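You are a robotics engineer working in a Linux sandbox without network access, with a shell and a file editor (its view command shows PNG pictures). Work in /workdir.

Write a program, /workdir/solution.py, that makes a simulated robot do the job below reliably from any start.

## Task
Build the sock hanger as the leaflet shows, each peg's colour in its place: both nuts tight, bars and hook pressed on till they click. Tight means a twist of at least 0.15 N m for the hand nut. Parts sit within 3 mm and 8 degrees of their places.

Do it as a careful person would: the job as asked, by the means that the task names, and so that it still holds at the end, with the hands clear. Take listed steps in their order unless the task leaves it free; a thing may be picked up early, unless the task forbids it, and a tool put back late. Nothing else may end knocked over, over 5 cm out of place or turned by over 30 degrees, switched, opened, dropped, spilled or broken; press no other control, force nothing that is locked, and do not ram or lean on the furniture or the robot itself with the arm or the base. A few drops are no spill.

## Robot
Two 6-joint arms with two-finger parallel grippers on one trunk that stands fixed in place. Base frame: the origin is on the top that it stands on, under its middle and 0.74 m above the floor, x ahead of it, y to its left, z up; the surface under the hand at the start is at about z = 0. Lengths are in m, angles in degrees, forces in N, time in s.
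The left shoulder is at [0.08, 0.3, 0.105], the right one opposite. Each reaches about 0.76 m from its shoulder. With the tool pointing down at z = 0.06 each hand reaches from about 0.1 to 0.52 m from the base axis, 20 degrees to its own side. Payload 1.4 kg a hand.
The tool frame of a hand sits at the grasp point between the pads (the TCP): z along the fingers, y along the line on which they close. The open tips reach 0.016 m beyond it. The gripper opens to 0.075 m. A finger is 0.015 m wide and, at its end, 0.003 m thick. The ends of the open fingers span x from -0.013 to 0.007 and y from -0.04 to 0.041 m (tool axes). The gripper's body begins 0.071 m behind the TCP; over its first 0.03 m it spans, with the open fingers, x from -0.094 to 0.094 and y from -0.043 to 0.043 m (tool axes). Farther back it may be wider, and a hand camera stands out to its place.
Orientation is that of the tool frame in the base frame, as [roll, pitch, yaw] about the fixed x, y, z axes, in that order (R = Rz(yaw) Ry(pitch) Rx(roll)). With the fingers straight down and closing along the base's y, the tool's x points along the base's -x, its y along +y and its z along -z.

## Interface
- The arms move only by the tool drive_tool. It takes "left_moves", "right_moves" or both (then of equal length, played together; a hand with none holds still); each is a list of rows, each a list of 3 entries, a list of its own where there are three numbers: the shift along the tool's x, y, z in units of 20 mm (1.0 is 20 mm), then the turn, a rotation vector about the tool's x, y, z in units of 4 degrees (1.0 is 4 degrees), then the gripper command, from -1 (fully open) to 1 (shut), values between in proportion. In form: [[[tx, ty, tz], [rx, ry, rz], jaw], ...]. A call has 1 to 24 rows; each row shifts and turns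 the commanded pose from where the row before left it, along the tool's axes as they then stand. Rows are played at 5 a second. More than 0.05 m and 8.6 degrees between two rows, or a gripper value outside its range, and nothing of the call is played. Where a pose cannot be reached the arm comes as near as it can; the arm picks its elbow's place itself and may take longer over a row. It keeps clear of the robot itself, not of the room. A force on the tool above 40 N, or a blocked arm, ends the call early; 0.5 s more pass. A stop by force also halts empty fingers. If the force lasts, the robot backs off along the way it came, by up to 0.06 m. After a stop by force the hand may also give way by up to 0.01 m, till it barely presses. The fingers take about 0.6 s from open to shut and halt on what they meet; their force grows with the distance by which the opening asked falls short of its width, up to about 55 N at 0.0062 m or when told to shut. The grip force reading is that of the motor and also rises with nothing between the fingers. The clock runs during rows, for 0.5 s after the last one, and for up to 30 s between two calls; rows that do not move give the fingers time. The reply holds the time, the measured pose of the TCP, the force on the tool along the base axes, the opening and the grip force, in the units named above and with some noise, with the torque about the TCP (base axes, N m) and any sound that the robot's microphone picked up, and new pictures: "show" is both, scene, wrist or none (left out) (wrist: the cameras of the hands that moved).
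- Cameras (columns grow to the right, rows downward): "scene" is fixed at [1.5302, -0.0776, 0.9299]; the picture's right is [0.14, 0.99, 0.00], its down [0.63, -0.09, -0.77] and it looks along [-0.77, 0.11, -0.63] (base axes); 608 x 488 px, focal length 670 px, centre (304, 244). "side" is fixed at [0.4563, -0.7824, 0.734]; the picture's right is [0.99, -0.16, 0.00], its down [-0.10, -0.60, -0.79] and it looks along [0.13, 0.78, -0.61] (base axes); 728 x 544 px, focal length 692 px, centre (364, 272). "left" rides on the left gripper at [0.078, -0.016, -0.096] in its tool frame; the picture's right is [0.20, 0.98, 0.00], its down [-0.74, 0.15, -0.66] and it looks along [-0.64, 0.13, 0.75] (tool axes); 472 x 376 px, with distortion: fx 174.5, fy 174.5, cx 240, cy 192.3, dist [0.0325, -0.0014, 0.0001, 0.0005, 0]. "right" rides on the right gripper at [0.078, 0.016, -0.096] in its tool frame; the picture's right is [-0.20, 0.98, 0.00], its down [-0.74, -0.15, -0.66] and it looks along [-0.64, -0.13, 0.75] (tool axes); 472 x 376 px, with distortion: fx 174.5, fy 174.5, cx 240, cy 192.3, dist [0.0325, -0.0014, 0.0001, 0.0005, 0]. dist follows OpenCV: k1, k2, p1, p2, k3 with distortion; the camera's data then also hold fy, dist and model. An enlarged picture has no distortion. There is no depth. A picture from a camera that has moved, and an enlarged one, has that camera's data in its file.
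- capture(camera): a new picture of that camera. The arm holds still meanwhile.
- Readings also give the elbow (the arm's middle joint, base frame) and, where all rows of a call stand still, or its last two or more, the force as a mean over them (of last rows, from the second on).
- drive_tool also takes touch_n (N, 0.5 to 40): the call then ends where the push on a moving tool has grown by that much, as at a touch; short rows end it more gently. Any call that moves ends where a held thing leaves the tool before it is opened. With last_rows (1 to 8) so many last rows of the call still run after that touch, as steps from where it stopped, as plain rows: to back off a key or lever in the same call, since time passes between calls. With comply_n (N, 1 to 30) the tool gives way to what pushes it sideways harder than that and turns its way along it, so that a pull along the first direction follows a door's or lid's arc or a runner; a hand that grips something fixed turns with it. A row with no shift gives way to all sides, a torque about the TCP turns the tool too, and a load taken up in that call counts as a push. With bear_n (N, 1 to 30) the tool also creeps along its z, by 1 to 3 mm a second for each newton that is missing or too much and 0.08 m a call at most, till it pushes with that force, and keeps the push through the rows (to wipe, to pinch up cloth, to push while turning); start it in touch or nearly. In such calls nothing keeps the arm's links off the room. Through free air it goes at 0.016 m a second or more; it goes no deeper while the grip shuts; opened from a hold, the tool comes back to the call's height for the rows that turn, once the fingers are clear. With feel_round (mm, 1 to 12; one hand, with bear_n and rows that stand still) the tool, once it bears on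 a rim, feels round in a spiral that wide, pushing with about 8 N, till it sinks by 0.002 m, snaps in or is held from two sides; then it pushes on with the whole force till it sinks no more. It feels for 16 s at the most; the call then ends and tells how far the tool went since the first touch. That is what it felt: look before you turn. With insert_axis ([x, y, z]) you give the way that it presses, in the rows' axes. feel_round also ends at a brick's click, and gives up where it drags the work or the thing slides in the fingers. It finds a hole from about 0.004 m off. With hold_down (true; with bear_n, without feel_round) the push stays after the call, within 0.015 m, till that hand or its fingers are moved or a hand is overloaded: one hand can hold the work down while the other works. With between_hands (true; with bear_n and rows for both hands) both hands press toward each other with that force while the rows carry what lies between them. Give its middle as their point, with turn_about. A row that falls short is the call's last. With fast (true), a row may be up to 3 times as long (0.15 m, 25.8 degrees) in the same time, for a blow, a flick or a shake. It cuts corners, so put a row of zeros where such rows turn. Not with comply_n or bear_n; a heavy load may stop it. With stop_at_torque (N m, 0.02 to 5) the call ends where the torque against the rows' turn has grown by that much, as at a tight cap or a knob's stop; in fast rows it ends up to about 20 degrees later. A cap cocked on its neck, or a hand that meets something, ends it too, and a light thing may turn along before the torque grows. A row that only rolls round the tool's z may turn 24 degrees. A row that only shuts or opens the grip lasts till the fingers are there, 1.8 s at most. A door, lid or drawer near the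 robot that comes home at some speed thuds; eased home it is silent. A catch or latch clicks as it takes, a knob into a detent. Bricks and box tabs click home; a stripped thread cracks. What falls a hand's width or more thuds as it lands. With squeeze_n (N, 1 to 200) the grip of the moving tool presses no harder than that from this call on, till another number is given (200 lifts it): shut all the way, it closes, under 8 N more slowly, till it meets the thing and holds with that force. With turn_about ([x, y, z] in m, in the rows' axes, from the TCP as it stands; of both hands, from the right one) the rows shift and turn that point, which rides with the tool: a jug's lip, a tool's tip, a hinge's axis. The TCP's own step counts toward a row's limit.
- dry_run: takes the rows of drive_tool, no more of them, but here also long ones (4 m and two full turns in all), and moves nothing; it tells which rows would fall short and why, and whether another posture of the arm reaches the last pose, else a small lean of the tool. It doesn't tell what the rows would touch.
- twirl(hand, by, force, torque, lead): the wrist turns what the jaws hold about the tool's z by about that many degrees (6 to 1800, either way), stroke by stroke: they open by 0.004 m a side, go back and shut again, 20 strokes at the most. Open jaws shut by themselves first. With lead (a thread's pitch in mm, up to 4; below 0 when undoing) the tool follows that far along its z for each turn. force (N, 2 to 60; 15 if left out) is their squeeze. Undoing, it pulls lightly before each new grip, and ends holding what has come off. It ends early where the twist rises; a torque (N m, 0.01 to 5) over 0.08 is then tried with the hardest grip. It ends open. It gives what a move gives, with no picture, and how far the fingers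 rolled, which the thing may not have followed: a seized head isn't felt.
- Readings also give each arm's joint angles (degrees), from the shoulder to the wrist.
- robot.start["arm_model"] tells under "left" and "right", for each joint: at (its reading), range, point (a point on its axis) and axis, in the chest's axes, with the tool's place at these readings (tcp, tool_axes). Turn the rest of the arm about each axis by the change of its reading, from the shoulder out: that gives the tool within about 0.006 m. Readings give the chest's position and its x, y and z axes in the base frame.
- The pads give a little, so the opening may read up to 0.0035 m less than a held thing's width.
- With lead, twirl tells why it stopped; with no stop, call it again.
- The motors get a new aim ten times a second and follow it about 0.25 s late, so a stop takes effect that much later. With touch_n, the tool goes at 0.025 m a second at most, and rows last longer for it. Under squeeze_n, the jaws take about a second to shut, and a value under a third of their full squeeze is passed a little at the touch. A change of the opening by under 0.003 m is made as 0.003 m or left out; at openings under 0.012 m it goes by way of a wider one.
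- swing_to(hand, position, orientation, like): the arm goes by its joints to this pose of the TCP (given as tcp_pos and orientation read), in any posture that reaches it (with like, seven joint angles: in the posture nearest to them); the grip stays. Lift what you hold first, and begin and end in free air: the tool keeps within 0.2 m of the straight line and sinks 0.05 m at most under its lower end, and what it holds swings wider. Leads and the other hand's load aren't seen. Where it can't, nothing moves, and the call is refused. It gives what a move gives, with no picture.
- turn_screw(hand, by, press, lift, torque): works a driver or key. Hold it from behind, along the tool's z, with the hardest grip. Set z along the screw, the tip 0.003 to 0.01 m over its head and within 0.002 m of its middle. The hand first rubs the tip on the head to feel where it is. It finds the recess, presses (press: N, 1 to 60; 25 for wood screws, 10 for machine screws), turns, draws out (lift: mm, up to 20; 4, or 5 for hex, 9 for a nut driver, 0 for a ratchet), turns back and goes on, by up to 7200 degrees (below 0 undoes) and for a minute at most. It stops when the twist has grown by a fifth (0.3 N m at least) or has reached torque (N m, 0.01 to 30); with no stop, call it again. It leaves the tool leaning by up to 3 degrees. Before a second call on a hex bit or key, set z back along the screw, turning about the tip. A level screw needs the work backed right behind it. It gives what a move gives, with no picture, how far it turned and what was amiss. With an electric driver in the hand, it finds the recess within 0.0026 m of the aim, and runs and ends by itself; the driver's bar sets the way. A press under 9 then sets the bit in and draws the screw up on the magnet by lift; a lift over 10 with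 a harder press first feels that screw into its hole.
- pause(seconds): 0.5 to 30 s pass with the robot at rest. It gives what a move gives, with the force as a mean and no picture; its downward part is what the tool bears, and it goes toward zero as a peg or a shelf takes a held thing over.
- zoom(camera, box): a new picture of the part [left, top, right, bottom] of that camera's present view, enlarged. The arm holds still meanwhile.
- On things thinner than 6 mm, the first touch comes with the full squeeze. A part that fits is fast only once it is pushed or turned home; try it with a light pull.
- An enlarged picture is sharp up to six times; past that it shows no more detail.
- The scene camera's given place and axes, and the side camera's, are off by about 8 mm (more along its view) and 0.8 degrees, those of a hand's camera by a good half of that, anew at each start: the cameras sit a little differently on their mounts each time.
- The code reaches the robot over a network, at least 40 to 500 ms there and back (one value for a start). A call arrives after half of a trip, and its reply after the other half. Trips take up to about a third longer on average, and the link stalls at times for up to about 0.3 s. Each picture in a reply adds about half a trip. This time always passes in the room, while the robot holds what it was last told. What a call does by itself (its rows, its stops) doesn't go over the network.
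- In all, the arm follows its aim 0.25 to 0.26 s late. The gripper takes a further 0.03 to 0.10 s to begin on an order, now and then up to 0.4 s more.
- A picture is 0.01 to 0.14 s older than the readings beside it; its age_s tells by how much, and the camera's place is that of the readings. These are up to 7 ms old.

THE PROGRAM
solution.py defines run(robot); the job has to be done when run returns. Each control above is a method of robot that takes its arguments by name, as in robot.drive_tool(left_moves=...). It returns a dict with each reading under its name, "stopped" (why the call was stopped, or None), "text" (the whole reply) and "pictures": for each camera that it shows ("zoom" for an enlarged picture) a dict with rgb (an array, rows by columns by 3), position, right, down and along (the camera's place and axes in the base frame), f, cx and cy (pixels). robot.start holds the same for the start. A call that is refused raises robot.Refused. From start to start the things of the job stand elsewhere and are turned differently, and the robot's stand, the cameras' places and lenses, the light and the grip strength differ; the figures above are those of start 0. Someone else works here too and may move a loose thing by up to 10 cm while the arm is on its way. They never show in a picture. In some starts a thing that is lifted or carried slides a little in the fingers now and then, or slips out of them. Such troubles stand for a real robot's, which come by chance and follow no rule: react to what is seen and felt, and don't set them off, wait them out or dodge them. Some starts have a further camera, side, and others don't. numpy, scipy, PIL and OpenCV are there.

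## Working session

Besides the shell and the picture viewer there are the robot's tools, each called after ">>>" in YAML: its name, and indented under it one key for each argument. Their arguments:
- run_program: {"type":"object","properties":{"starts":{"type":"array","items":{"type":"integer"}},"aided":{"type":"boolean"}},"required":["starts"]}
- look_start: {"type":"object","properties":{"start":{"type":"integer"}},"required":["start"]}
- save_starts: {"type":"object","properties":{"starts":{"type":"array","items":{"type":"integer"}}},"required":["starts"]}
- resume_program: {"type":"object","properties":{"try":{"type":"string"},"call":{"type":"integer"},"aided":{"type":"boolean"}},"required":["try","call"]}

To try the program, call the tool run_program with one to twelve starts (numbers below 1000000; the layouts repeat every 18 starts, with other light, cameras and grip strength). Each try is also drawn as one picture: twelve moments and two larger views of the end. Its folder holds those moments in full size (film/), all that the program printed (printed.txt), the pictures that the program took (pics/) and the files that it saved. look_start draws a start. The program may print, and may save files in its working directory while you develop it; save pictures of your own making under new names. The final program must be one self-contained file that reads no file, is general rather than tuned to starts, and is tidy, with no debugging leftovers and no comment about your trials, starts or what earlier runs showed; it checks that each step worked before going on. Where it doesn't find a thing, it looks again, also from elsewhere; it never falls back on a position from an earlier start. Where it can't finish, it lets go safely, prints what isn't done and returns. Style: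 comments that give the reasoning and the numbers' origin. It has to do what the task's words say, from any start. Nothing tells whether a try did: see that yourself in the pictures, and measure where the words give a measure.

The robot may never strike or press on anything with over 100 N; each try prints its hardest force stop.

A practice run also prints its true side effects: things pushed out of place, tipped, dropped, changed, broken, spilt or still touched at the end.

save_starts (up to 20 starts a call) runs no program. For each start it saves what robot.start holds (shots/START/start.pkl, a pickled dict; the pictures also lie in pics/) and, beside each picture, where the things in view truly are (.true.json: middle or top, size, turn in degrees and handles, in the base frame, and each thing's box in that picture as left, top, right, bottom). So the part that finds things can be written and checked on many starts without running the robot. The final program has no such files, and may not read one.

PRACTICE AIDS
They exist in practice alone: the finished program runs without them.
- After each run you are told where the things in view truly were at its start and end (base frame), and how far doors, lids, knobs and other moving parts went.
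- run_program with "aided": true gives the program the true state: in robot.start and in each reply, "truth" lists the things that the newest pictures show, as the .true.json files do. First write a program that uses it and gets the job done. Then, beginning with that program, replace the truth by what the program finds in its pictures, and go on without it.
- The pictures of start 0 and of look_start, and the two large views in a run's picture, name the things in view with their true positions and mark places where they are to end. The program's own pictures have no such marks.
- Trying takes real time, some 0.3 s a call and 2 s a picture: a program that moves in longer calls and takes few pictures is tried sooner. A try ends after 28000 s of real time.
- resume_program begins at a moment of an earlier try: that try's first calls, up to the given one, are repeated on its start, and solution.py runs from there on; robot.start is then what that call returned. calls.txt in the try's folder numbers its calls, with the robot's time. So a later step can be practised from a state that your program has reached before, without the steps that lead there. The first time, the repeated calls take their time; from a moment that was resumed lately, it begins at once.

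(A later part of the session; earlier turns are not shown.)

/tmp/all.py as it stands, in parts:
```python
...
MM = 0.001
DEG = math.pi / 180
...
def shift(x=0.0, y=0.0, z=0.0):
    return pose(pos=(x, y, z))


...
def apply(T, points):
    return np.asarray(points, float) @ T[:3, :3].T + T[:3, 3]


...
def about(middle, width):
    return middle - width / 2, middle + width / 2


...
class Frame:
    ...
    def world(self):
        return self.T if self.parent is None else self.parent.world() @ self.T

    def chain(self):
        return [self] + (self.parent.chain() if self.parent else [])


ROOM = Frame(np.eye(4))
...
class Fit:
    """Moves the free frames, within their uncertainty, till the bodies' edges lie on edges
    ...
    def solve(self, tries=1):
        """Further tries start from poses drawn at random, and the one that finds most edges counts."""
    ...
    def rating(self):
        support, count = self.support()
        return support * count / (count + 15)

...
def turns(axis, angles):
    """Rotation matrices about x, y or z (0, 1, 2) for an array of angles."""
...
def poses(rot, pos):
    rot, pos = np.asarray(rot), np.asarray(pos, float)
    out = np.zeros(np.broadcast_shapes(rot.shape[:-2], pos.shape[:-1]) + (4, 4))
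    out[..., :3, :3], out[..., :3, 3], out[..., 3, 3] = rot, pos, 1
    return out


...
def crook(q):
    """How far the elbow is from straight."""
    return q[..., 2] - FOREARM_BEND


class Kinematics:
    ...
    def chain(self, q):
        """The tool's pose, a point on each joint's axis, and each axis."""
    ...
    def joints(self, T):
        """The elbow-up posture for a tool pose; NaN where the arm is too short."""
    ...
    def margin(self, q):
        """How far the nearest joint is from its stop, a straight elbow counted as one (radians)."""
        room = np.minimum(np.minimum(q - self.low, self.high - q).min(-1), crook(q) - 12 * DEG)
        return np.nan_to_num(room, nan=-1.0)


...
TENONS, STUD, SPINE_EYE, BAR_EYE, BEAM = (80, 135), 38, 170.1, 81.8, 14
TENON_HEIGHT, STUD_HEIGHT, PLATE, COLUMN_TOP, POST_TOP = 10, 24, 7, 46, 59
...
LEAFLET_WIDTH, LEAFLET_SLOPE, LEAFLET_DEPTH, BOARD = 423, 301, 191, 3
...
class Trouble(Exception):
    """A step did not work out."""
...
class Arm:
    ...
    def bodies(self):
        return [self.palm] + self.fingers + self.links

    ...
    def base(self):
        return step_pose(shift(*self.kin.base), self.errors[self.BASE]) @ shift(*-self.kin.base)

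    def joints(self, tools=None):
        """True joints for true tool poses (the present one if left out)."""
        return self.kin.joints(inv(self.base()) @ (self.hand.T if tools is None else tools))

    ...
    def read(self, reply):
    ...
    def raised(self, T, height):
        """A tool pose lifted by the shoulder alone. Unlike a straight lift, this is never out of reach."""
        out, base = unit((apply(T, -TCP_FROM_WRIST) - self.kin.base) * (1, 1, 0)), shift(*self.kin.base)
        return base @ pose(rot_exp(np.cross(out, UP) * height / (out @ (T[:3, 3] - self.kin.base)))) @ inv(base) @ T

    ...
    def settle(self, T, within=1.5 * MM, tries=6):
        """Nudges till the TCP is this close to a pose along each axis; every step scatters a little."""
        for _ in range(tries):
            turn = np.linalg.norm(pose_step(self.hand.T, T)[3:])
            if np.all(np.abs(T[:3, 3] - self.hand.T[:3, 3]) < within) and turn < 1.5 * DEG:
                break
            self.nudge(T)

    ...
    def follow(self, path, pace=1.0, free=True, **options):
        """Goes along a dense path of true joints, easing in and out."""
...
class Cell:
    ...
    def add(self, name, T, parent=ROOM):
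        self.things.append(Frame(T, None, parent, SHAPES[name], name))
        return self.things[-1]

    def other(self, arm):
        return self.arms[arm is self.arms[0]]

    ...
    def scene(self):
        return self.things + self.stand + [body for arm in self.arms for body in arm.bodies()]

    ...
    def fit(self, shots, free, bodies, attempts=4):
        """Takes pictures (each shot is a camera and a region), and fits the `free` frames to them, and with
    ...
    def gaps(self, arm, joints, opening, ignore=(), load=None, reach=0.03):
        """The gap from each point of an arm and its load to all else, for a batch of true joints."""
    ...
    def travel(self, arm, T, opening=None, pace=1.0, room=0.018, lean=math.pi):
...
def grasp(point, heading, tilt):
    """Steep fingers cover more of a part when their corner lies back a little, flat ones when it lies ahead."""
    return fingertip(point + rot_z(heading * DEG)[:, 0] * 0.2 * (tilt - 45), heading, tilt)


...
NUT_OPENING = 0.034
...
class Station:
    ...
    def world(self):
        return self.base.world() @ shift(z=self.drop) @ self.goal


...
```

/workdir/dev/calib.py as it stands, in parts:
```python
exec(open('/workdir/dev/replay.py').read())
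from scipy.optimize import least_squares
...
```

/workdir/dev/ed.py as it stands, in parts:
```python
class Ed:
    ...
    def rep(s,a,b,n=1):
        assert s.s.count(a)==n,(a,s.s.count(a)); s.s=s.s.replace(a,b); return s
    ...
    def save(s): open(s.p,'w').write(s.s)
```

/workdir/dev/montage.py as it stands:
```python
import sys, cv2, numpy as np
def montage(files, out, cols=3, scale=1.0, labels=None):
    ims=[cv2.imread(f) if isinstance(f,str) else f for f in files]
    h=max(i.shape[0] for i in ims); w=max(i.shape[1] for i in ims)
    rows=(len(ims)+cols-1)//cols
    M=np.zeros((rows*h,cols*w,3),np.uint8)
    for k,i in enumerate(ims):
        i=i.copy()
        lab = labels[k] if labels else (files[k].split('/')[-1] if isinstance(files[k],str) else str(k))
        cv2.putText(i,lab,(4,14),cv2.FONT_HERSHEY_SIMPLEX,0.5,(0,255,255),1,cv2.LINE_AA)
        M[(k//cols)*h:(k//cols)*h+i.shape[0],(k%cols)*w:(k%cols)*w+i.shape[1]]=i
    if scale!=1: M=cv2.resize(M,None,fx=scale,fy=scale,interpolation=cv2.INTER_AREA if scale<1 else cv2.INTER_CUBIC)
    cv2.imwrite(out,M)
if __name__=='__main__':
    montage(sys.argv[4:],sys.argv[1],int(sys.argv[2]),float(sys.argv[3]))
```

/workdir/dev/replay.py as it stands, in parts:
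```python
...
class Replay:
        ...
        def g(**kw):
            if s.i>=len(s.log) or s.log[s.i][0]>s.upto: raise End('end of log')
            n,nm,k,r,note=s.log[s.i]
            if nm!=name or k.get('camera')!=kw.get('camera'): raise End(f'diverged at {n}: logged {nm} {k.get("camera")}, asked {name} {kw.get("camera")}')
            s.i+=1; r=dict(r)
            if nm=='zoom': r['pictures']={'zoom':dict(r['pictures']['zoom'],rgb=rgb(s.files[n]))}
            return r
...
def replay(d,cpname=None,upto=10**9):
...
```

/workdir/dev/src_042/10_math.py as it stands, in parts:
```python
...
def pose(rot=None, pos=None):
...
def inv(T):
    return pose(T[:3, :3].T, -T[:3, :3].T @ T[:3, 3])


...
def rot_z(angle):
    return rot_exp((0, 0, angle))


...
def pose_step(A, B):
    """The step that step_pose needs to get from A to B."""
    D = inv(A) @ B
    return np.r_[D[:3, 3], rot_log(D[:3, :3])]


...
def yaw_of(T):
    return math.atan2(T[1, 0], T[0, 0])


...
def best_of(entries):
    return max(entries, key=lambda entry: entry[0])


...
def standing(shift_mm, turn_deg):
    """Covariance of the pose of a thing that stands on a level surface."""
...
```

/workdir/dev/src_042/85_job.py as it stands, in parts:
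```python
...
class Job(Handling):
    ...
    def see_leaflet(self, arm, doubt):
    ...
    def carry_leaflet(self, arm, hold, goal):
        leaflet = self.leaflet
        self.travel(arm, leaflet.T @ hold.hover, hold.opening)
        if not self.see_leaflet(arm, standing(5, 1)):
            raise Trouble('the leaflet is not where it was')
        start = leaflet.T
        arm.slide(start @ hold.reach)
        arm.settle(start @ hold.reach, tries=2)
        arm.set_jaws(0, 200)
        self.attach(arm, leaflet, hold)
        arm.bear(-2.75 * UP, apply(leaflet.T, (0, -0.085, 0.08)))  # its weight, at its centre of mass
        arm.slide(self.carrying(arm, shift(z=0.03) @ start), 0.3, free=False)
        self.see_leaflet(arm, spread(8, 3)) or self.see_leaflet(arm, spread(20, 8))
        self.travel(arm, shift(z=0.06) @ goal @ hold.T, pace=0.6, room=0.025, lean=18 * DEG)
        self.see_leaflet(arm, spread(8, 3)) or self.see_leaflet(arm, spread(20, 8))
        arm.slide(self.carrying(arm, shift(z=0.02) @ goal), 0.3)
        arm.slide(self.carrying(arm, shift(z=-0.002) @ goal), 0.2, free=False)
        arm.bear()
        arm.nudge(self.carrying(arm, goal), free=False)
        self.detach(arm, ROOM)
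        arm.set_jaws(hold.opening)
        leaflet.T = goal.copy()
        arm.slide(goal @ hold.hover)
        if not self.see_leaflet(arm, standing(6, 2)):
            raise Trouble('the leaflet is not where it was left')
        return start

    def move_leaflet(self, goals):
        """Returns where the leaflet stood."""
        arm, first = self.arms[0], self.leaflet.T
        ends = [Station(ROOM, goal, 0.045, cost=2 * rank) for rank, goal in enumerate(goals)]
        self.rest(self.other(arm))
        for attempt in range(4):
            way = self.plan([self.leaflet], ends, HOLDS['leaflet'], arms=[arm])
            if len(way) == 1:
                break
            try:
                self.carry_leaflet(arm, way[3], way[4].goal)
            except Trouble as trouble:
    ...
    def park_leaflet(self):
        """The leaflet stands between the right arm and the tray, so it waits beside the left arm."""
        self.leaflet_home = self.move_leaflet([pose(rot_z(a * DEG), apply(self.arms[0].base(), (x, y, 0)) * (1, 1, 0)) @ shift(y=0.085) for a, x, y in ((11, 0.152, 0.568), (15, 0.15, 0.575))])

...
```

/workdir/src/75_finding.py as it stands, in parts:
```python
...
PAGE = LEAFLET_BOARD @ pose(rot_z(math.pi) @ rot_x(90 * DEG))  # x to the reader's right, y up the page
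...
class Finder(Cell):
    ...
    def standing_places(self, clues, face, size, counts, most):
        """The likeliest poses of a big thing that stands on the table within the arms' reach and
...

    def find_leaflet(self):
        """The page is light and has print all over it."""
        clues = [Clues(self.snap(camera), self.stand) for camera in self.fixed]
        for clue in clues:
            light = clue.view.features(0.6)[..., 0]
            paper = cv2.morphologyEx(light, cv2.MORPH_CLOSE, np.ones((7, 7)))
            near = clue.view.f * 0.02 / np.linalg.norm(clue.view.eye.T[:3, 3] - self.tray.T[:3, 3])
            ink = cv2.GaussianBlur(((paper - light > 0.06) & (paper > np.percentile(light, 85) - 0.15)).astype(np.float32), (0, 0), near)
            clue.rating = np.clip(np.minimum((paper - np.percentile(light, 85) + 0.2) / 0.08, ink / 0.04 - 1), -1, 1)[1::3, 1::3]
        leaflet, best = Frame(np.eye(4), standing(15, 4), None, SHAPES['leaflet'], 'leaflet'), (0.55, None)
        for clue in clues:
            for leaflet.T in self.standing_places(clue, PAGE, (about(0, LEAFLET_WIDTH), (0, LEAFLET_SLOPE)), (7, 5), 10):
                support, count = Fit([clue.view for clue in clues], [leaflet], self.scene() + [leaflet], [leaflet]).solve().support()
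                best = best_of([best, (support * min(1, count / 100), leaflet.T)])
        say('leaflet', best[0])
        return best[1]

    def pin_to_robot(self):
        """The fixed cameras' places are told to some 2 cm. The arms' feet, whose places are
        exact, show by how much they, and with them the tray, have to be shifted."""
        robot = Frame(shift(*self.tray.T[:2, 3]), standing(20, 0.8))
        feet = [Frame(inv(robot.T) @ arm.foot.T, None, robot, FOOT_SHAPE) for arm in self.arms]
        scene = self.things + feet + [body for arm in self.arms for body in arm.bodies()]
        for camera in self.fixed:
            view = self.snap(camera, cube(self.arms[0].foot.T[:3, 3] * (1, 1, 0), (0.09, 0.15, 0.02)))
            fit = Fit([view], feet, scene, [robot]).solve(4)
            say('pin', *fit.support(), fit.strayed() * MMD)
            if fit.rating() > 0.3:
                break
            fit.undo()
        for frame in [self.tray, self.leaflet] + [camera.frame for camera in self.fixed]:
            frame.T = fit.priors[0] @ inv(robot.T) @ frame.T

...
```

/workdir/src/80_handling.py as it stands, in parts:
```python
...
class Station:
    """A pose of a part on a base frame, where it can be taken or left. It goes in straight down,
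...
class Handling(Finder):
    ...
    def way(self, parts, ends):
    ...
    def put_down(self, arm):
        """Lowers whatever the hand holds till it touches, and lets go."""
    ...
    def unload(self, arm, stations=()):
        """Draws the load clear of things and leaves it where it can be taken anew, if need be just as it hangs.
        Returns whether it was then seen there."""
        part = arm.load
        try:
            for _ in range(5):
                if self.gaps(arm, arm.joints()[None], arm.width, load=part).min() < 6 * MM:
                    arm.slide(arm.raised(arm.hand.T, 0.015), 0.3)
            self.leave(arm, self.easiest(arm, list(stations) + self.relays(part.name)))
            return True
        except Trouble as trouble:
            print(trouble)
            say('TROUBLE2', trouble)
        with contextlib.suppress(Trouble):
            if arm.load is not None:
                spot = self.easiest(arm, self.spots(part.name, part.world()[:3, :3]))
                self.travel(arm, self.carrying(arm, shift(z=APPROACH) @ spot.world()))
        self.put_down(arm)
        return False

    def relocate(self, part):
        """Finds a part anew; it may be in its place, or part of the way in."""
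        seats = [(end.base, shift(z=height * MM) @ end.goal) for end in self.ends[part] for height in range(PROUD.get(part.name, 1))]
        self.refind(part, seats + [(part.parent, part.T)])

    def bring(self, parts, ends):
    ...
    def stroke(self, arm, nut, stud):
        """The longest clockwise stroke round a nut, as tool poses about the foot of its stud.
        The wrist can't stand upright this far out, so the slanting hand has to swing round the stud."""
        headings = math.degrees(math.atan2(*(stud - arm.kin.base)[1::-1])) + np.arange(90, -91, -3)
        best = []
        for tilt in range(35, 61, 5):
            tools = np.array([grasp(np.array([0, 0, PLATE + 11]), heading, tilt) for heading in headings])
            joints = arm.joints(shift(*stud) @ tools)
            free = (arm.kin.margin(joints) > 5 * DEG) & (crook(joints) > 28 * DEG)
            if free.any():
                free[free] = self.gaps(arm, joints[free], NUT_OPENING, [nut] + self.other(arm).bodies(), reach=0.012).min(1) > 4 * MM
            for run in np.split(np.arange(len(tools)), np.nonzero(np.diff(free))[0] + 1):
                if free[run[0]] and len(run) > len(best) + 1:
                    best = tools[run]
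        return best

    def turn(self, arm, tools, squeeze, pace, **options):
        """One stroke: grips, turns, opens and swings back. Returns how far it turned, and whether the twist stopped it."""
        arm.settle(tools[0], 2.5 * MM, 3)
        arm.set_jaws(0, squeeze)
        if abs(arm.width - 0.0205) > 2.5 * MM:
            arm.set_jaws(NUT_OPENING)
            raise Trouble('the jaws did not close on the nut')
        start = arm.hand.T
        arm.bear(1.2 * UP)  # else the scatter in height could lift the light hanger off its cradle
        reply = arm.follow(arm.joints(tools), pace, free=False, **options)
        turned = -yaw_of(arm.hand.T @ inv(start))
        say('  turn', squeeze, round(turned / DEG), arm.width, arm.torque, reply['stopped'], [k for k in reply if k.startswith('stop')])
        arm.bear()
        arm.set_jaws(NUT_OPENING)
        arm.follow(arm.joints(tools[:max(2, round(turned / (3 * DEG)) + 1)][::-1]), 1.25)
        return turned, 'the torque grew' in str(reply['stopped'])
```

```bash
cd /workdir; export OMP_NUM_THREADS=1 OPENBLAS_NUM_THREADS=1
cat > /tmp/t2.py <<'EOF'
exec(open('/workdir/dev/replay.py').read())
for run,cp in [(f'041_start{s}','post') for s in (3,4,6,7,8,12)]+[('039_start13','post')]:
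    c=replay(run,cp)
    for side,arm in ((1,c.arms[1]),(-1,c.arms[0])):
      stud=apply(c.spine.world(),(side*STUD*MM,0,0)); out=[]
      for tl in range(45,74,4):
        lim=40
        headings = math.degrees(math.atan2(*(stud - arm.kin.base)[1::-1])) + np.arange(90, -91, -3); best=(0,0,0,0)
        tools = np.array([grasp(np.array([0, 0, PLATE + 11]), h, tl) for h in headings]); j=arm.joints(shift(*stud)@tools)
        free=(arm.kin.margin(j)>5*DEG)&(crook(j)>lim*DEG); g=np.zeros(len(j))
        if free.any(): g[free]=c.gaps(arm,j[free],NUT_OPENING,c.other(arm).bodies(),reach=.02).min(1); free=g>4*MM
        for r in np.split(np.arange(len(tools)),np.nonzero(np.diff(free))[0]+1):
            if free[r[0]]: best=max(best,(3*len(r)-3,crook(j[r]).min()/DEG,g[r].min()*1e3,np.median(g[r])*1e3))
        out.append('%d:'%tl+'%d/c%d/g%d,%d'%best)
      print(run,arm.side[0],*out)
EOF
python3 /tmp/t2.py
```

```text
041_start3 r 45:48/c43/g4,9 49:54/c41/g5,9 53:60/c42/g4,9 57:63/c41/g4,9 61:63/c47/g4,9 65:66/c52/g4,9 69:66/c57/g4,9 73:63/c68/g5,9
041_start3 l 45:105/c42/g8,10 49:111/c43/g8,10 53:117/c44/g4,10 57:63/c59/g4,8 61:33/c40/g6,9 65:33/c45/g5,8 69:30/c49/g7,8 73:33/c43/g6,8
041_start4 r 45:45/c40/g4,7 49:48/c44/g5,7 53:57/c41/g4,8 57:60/c41/g4,8 61:66/c40/g4,8 65:66/c45/g5,8 69:69/c51/g4,8 73:72/c48/g4,8
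041_start4 l 45:117/c42/g9,10 49:123/c42/g10,10 53:81/c41/g4,10 57:63/c69/g4,8 61:33/c44/g6,10 65:33/c48/g4,10 69:36/c42/g4,10 73:36/c44/g7,9
041_start6 r 45:45/c42/g4,7 49:51/c41/g4,8 53:54/c43/g5,8 57:57/c43/g4,8 61:63/c42/g4,8 65:63/c48/g5,8 69:66/c53/g4,8 73:69/c51/g5,8
041_start6 l 45:105/c42/g10,10 49:114/c40/g9,10 53:75/c50/g4,10 57:60/c64/g4,9 61:33/c41/g5,10 65:33/c45/g4,10 69:36/c40/g4,10 73:36/c43/g6,10
041_start7 r 45:42/c42/g4,8 49:48/c42/g5,8 53:54/c44/g4,8 57:57/c45/g4,8 61:60/c45/g5,8 65:66/c44/g4,8 69:66/c50/g4,9 73:63/c62/g5,9
041_start7 l 45:123/c40/g8,10 49:126/c40/g9,10 53:129/c43/g4,10 57:57/c73/g4,8 61:33/c45/g5,9 65:33/c40/g8,9 69:33/c43/g6,9 73:33/c45/g5,9
041_start8 r 45:54/c42/g4,9 49:57/c44/g4,9 53:63/c40/g4,9 57:63/c45/g5,9 61:66/c50/g4,9 65:69/c55/g4,9 69:66/c65/g4,9 73:66/c70/g4,9
041_start8 l 45:120/c40/g8,10 49:123/c41/g8,10 53:69/c60/g4,10 57:60/c68/g4,8 61:33/c45/g7,8 65:36/c40/g6,8 69:33/c43/g7,8 73:33/c45/g7,8
041_start12 r 45:42/c40/g5,8 49:48/c44/g4,8 53:54/c41/g4,8 57:57/c42/g4,8 61:63/c41/g4,8 65:63/c47/g5,8 69:66/c52/g4,8 73:69/c50/g4,8
041_start12 l 45:108/c42/g9,10 49:117/c40/g9,10 53:69/c53/g5,10 57:60/c66/g4,8 61:33/c41/g5,9 65:33/c45/g4,9 69:33/c40/g8,9 73:36/c43/g8,9
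039_start13 r 45:48/c40/g4,8 49:54/c43/g4,8 53:57/c44/g4,8 57:60/c45/g4,8 61:63/c44/g5,8 65:66/c49/g5,8 69:63/c61/g5,8 73:66/c66/g4,8
039_start13 l 45:108/c41/g9,10 49:114/c42/g9,10 53:69/c52/g4,10 57:60/c65/g4,8 61:30/c46/g6,9 65:33/c43/g5,9 69:30/c47/g7,9 73:33/c41/g6,9
```

```bash
cd /workdir; cat > /tmp/p2.py <<'EOF'
import sys; sys.path.insert(0,'/workdir/dev')
from ed import Ed
e=Ed('src/80_handling.py')
# F5
e.rep("for tilt in range(35, 61, 5):","for tilt in range(45, 66, 4):")
e.rep("(crook(joints) > 28 * DEG)","(crook(joints) > 42 * DEG)  # a straighter arm scatters in height")
e.rep("""        reply = arm.follow(arm.joints(tools), pace, free=False, **options)
""","""        reply = arm.follow(arm.joints(tools @ inv(tools[0]) @ start), pace, free=False, **options)
""")
e.rep("arm.settle(tools[0], 2.5 * MM, 3)","arm.settle(tools[0], 2 * MM, 4)")
e.save()
e=Ed('src/75_finding.py')
# F8
e.rep("[robot]).solve(4)","[robot]).solve(24)")
e.rep("            if fit.rating() > 0.3:\n","            if fit.support()[0] > 0.42:  # the feet show a good half of their outline; a wrong fit finds a third\n")
# F6
e.rep('''    def find_leaflet(self):
        """The page is light and has print all over it."""''','''    def find_leaflet(self, guesses=()):
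        """The page is light and has print all over it. From behind, it is found only near one of the guesses."""''')
e.rep("""        for clue in clues:
            for leaflet.T in self.standing_places(clue, PAGE, (about(0, LEAFLET_WIDTH), (0, LEAFLET_SLOPE)), (7, 5), 10):
                support, count = Fit([clue.view for clue in clues], [leaflet], self.scene() + [leaflet], [leaflet]).solve().support()
                best = best_of([best, (support * min(1, count / 100), leaflet.T)])
""","""        pages = [self.standing_places(clue, PAGE, (about(0, LEAFLET_WIDTH), (0, LEAFLET_SLOPE)), (7, 5), 10) for clue in clues]
        for leaflet.T in itertools.chain(guesses, *pages):
            support, count = Fit([clue.view for clue in clues], [leaflet], self.scene() + [leaflet], [leaflet]).solve().support()
            best = best_of([best, (support * min(1, count / 100), leaflet.T)])
""")
e.save()
e=Ed('src/85_job.py')
e.rep("""        self.travel(arm, leaflet.T @ hold.hover, hold.opening)
        if not self.see_leaflet(arm, standing(5, 1)):
            raise Trouble('the leaflet is not where it was')
        start = leaflet.T
""","""        for height in (0.04, 0):  # the hand's camera is to pass close by the board, so it looks from afar first
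            self.travel(arm, arm.raised(leaflet.T @ hold.hover, height), hold.opening)
            if not self.see_leaflet(arm, standing(5, 1)):
                raise Trouble('the leaflet is not where it was')
        start = leaflet.T
        if self.leaflet_home is None:
            self.leaflet_home = start
""")
e.rep("""            raise Trouble('the leaflet is not where it was left')
        return start

    def move_leaflet(self, goals):
        \"\"\"Returns where the leaflet stood.\"\"\"
        arm, first = self.arms[0], self.leaflet.T
        ends = [Station(ROOM, goal, 0.045, cost=2 * rank) for rank, goal in enumerate(goals)]
""","""            raise Trouble('the leaflet is not where it was left')

    def refind_leaflet(self):
        last, steps = self.leaflet.world(), self.random.standard_normal((60, 3)) * np.linspace(0, 1, 60)[:, None]
        guesses = poses(turns(2, yaw_of(last) + 15 * DEG * steps[:, 2]), (last[:3, 3] + 0.06 * steps) * (1, 1, 0))
        self.things.remove(self.leaflet)
        T = self.find_leaflet(guesses)
        self.leaflet = self.add('leaflet', guesses[0] if T is None else T)
        return T is not None

    def move_leaflet(self, goals):
        arm = self.arms[0]
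        ends = [Station(ROOM, goal, 0.045, cost=2 * rank) for rank, goal in enumerate(goals)]
""")
e.rep("""                self.put_down(arm)
                self.things.remove(self.leaflet)
                T = self.find_leaflet()
                self.leaflet = self.add('leaflet', self.leaflet.T if T is None else T)
            miss = pose_step(way[4].goal, self.leaflet.T)
            if np.linalg.norm(miss[:2]) < 0.02 and abs(miss[5]) < 6 * DEG:
                return first
""","""                self.put_down(arm)
                if not self.refind_leaflet():
                    continue
            miss = pose_step(way[4].goal, self.leaflet.T)
            if np.linalg.norm(miss[:2]) < 0.02 and abs(miss[5]) < 6 * DEG:
                return
""")
e.rep("        self.leaflet_home = self.move_leaflet([pose(rot_z(a * DEG), apply(self.arms[0].base(), (x, y, 0)) * (1, 1, 0)) @ shift(y=0.085) for a, x, y in ((11, 0.152, 0.568), (15, 0.15, 0.575))])",
"""        self.move_leaflet([pose(rot_z(turn * DEG), apply(self.arms[0].base(), (x, y, 0)) * (1, 1, 0)) @ shift(y=0.085)
                           for turn, x, y in ((11, 0.152, 0.568), (15, 0.15, 0.575))])""")
e.save()
EOF
python3 /tmp/p2.py; cat src/10_math.py | sed -n 1,102p; python3 dev/pp.py m62 4 041_start1:146-159 041_start17:151-168
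```

```text
import contextlib
import itertools
import math

import cv2
import numpy as np
from scipy.linalg import block_diag
from scipy.spatial.transform import Rotation

MM = 0.001
DEG = math.pi / 180
UP = np.array([0.0, 0.0, 1.0])


# ---------------------------------------------------------------- poses

def pose(rot=None, pos=None):
    out = np.eye(4)
    if rot is not None:
        out[:3, :3] = rot
    if pos is not None:
        out[:3, 3] = pos
    return out


def shift(x=0.0, y=0.0, z=0.0):
    return pose(pos=(x, y, z))


def inv(T):
    return pose(T[:3, :3].T, -T[:3, :3].T @ T[:3, 3])


def apply(T, points):
    return np.asarray(points, float) @ T[:3, :3].T + T[:3, 3]


def rot_exp(vector):
    return cv2.Rodrigues(np.asarray(vector, float))[0]


def rot_log(rot):
    return Rotation.from_matrix(rot).as_rotvec()


def rot_x(angle):
    return rot_exp((angle, 0, 0))


def rot_y(angle):
    return rot_exp((0, angle, 0))


def rot_z(angle):
    return rot_exp((0, 0, angle))


def step_pose(T, step):
    """T shifted by step[:3] and turned by step[3:], both along its own axes."""
    return T @ pose(rot_exp(step[3:]), step[:3])


def pose_step(A, B):
    """The step that step_pose needs to get from A to B."""
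    D = inv(A) @ B
    return np.r_[D[:3, 3], rot_log(D[:3, :3])]


def blend(A, B, part):
    return step_pose(A, part * pose_step(A, B))


def yaw_of(T):
    return math.atan2(T[1, 0], T[0, 0])


def lean_of(T):
    return math.acos(min(1.0, T[2, 2]))


def wrap(angle, period=2 * math.pi):
    return (angle + period / 2) % period - period / 2


def unit(vectors):
    return vectors / np.maximum(np.linalg.norm(vectors, axis=-1, keepdims=True), 1e-12)


def best_of(entries):
    return max(entries, key=lambda entry: entry[0])


def spread(shift_mm, turn_deg):
    """Covariance of a pose from standard deviations (one number, or one per axis)."""
    return np.diag(np.r_[np.broadcast_to(shift_mm, 3) * MM, np.broadcast_to(turn_deg, 3) * DEG] ** 2)


def standing(shift_mm, turn_deg):
    """Covariance of the pose of a thing that stands on a level surface."""
    return spread((shift_mm, shift_mm, 0.01), (0.01, 0.01, turn_deg))
```

View /workdir/view/m62.png

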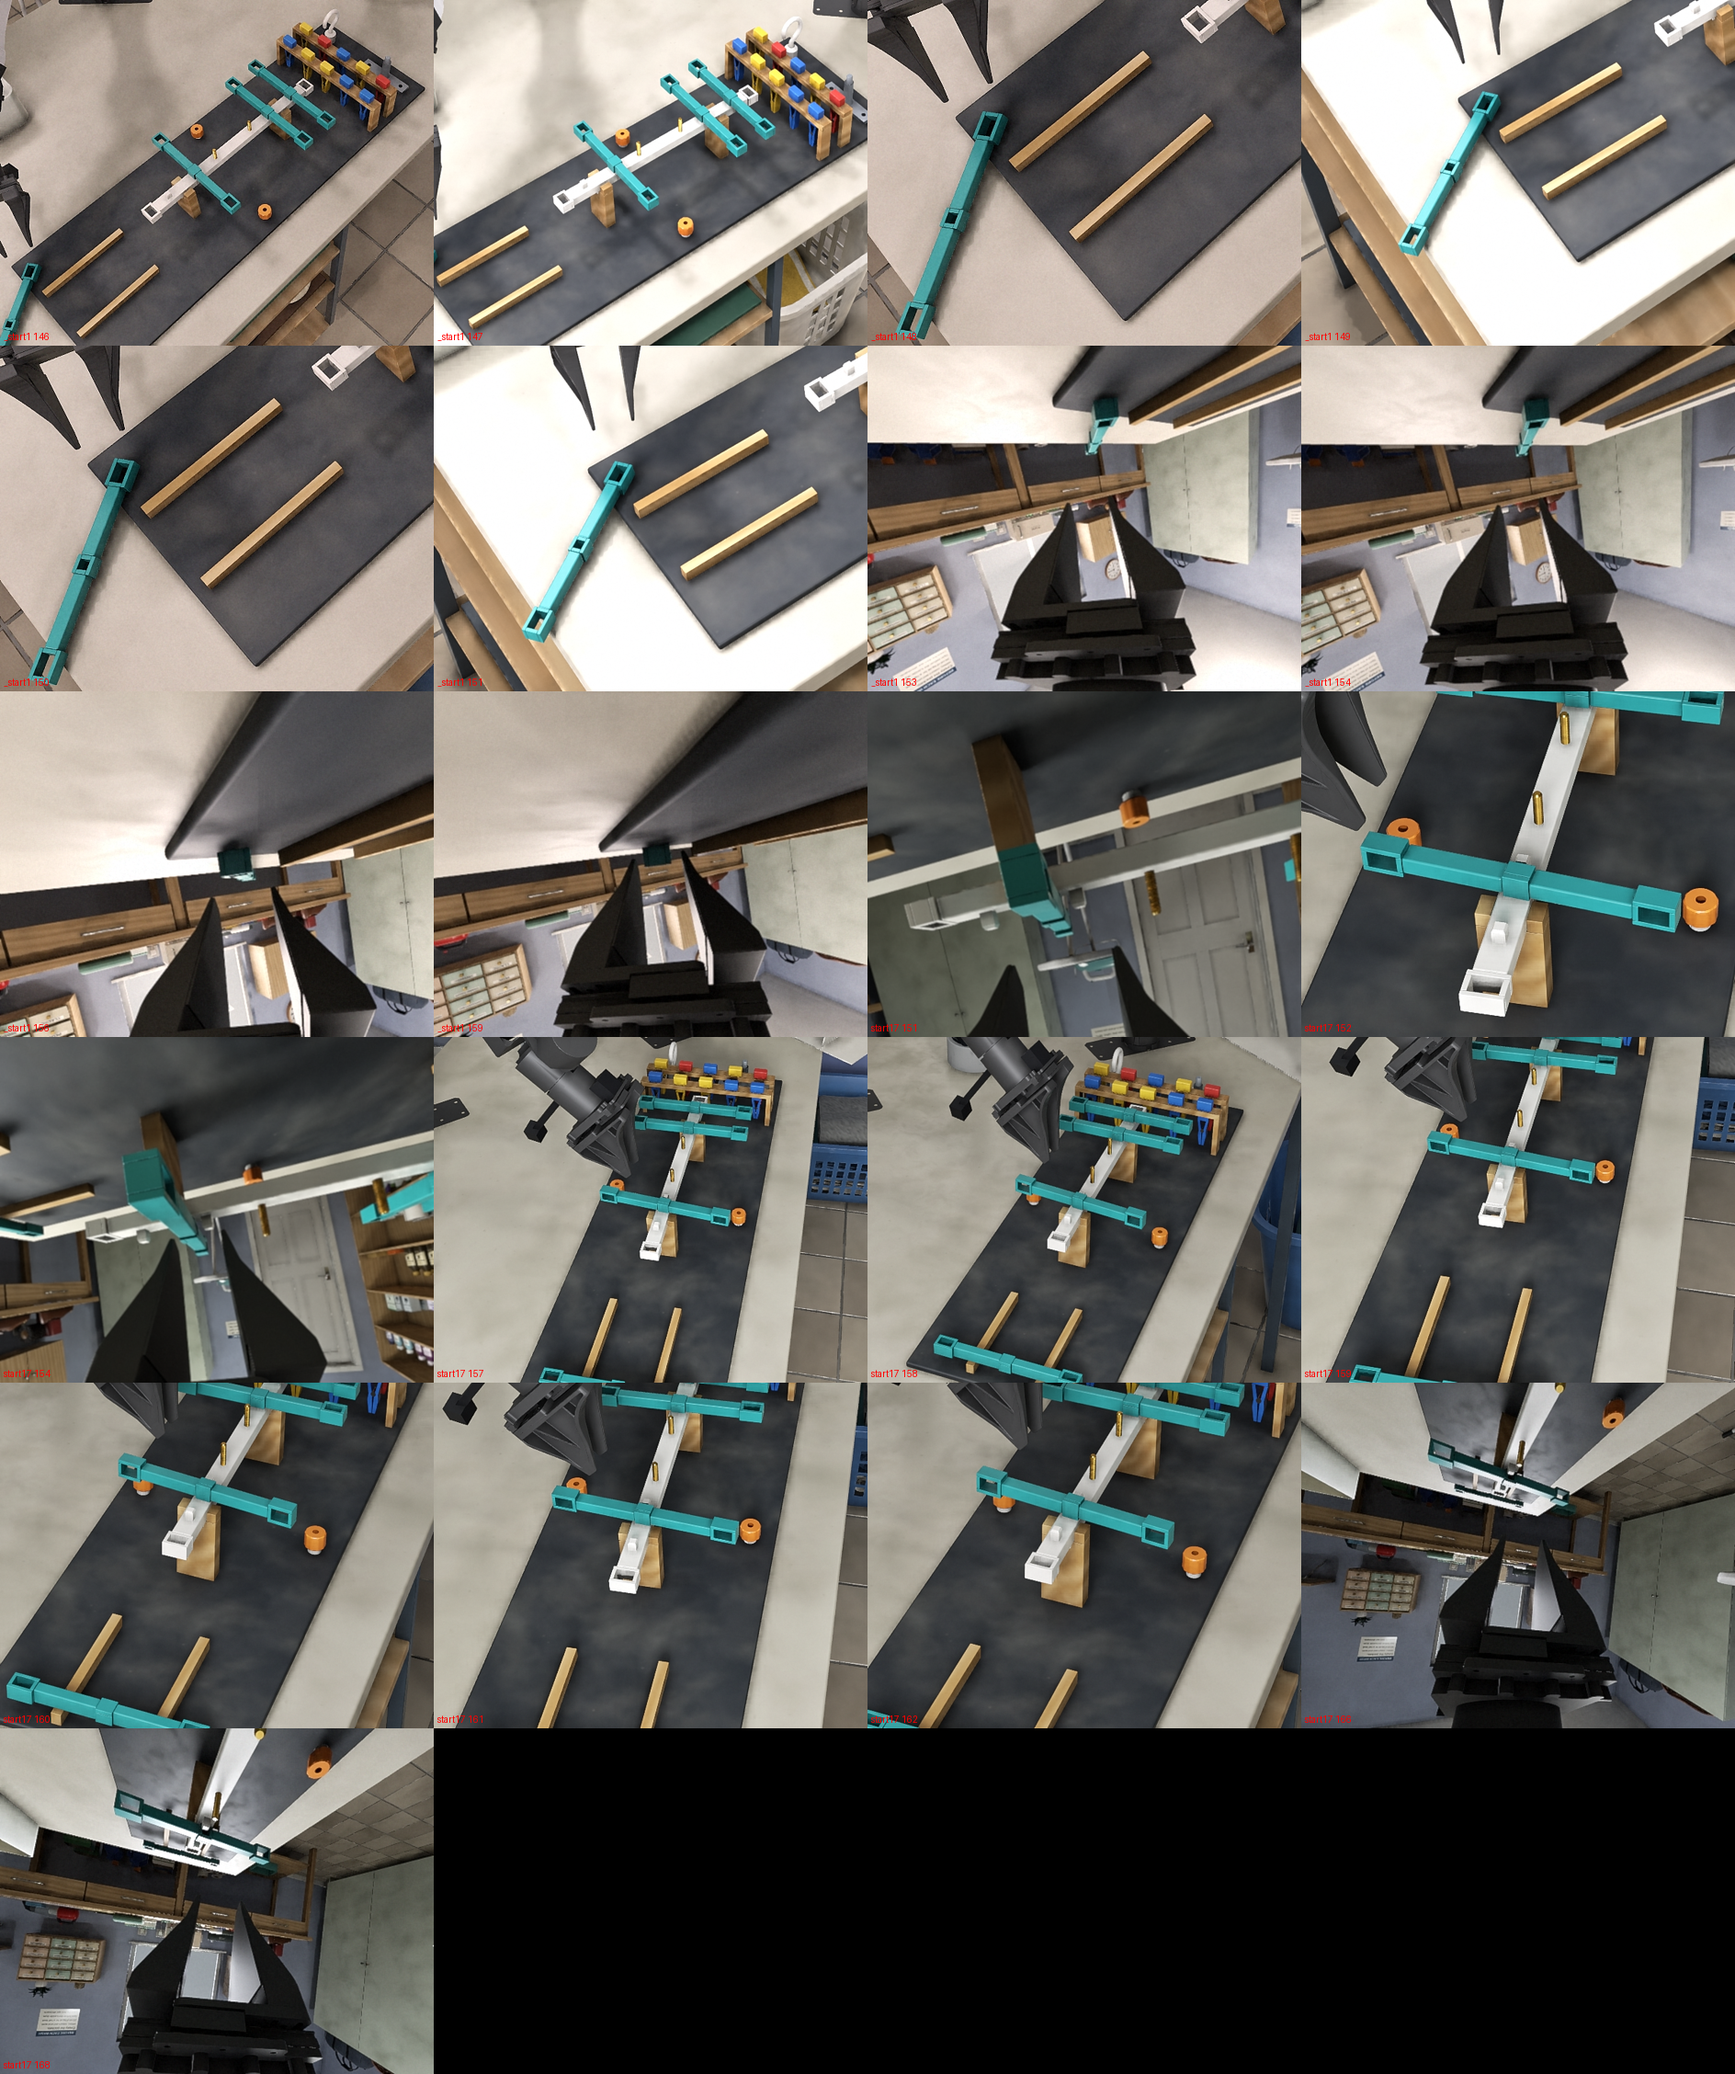

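```bash
cd /workdir; grep -H "left the tool\|slipped" runs/0{32,33,34,35,36,37,38,39,40,41}_start*/trace.txt | grep -v STOPPED | cut -c1-140; for s in 1 17 0; do grep -n "locate\|strays" runs/041_start$s/trace.txt | awk -F'[][ ]' '$2>100' | cut -c1-140; done
```

```text
runs/032_start3/trace.txt:<run_path>.Trouble: the right arm was stopped: stopped in row 5 (right hand): the held thing left the tool; the co
runs/038_start3/trace.txt:[858 1203s] TROUBLE the red slipped from the fingers
runs/039_start1/trace.txt:[42 79s] TROUBLE the leaflet slipped from the fingers
runs/039_start9/trace.txt:[583 1004s]   turn 40 66 0.0 [0.   0.03 0.  ] stopped in row 16 (right hand): the held thing left the tool; the co
runs/041_start1/trace.txt:[642 643s] TROUBLE the bar slipped from the fingers
runs/041_start16/trace.txt:[138 192s] TROUBLE the bar slipped from the fingers
runs/041_start4/trace.txt:[41 72s] TROUBLE the leaflet slipped from the fingers
runs/041_start4/trace.txt:[750 1171s] TROUBLE the blue slipped from the fingers
229:[149 220s] strays []
243:[151 220s] locate bar 1.31 [418.9  -40.45   8.91   0.     0.   126.28]
256:[154 226s] locate bar 1.28 [418.89 -40.47   8.91   0.     0.   126.29]
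526:[624 619s] strays []
540:[626 619s] locate bar 1.18 [412.87 -37.49   9.    -0.01   0.02 -44.22]
554:[632 629s] locate bar 1.15 [412.62 -37.74   9.    -0.01   0.02 -44.2 ]
567:[649 647s] strays []
595:[651 647s] locate bar 1.27 [411.76 -38.55  18.88 -96.43  46.66  96.47]
622:[654 654s] locate bar 1.24 [403.18 -27.51  18.88  40.25  83.34 -40.28]
234:[160 207s] strays []
248:[162 207s] locate bar 1.29 [ 97.43   4.18  88.91   0.01   0.   174.48]
261:[168 222s] locate bar 1.26 [ 97.43   4.09  88.93   0.01   0.   174.45]
262:[211 222s] strays ['nut']
276:[213 222s] locate bar 1.17 [150.08  -0.7   89.18   0.    -0.    -3.89]
289:[216 226s] locate bar 1.17 [150.08  -0.58  89.18  -0.    -0.   176.13]
349:[218 226s] locate nut 1.09 [-16.77  63.35   8.     0.    -0.    47.87]
362:[221 235s] locate nut 1.15 [ -16.1    63.76    8.      0.      0.   -148.77]
```

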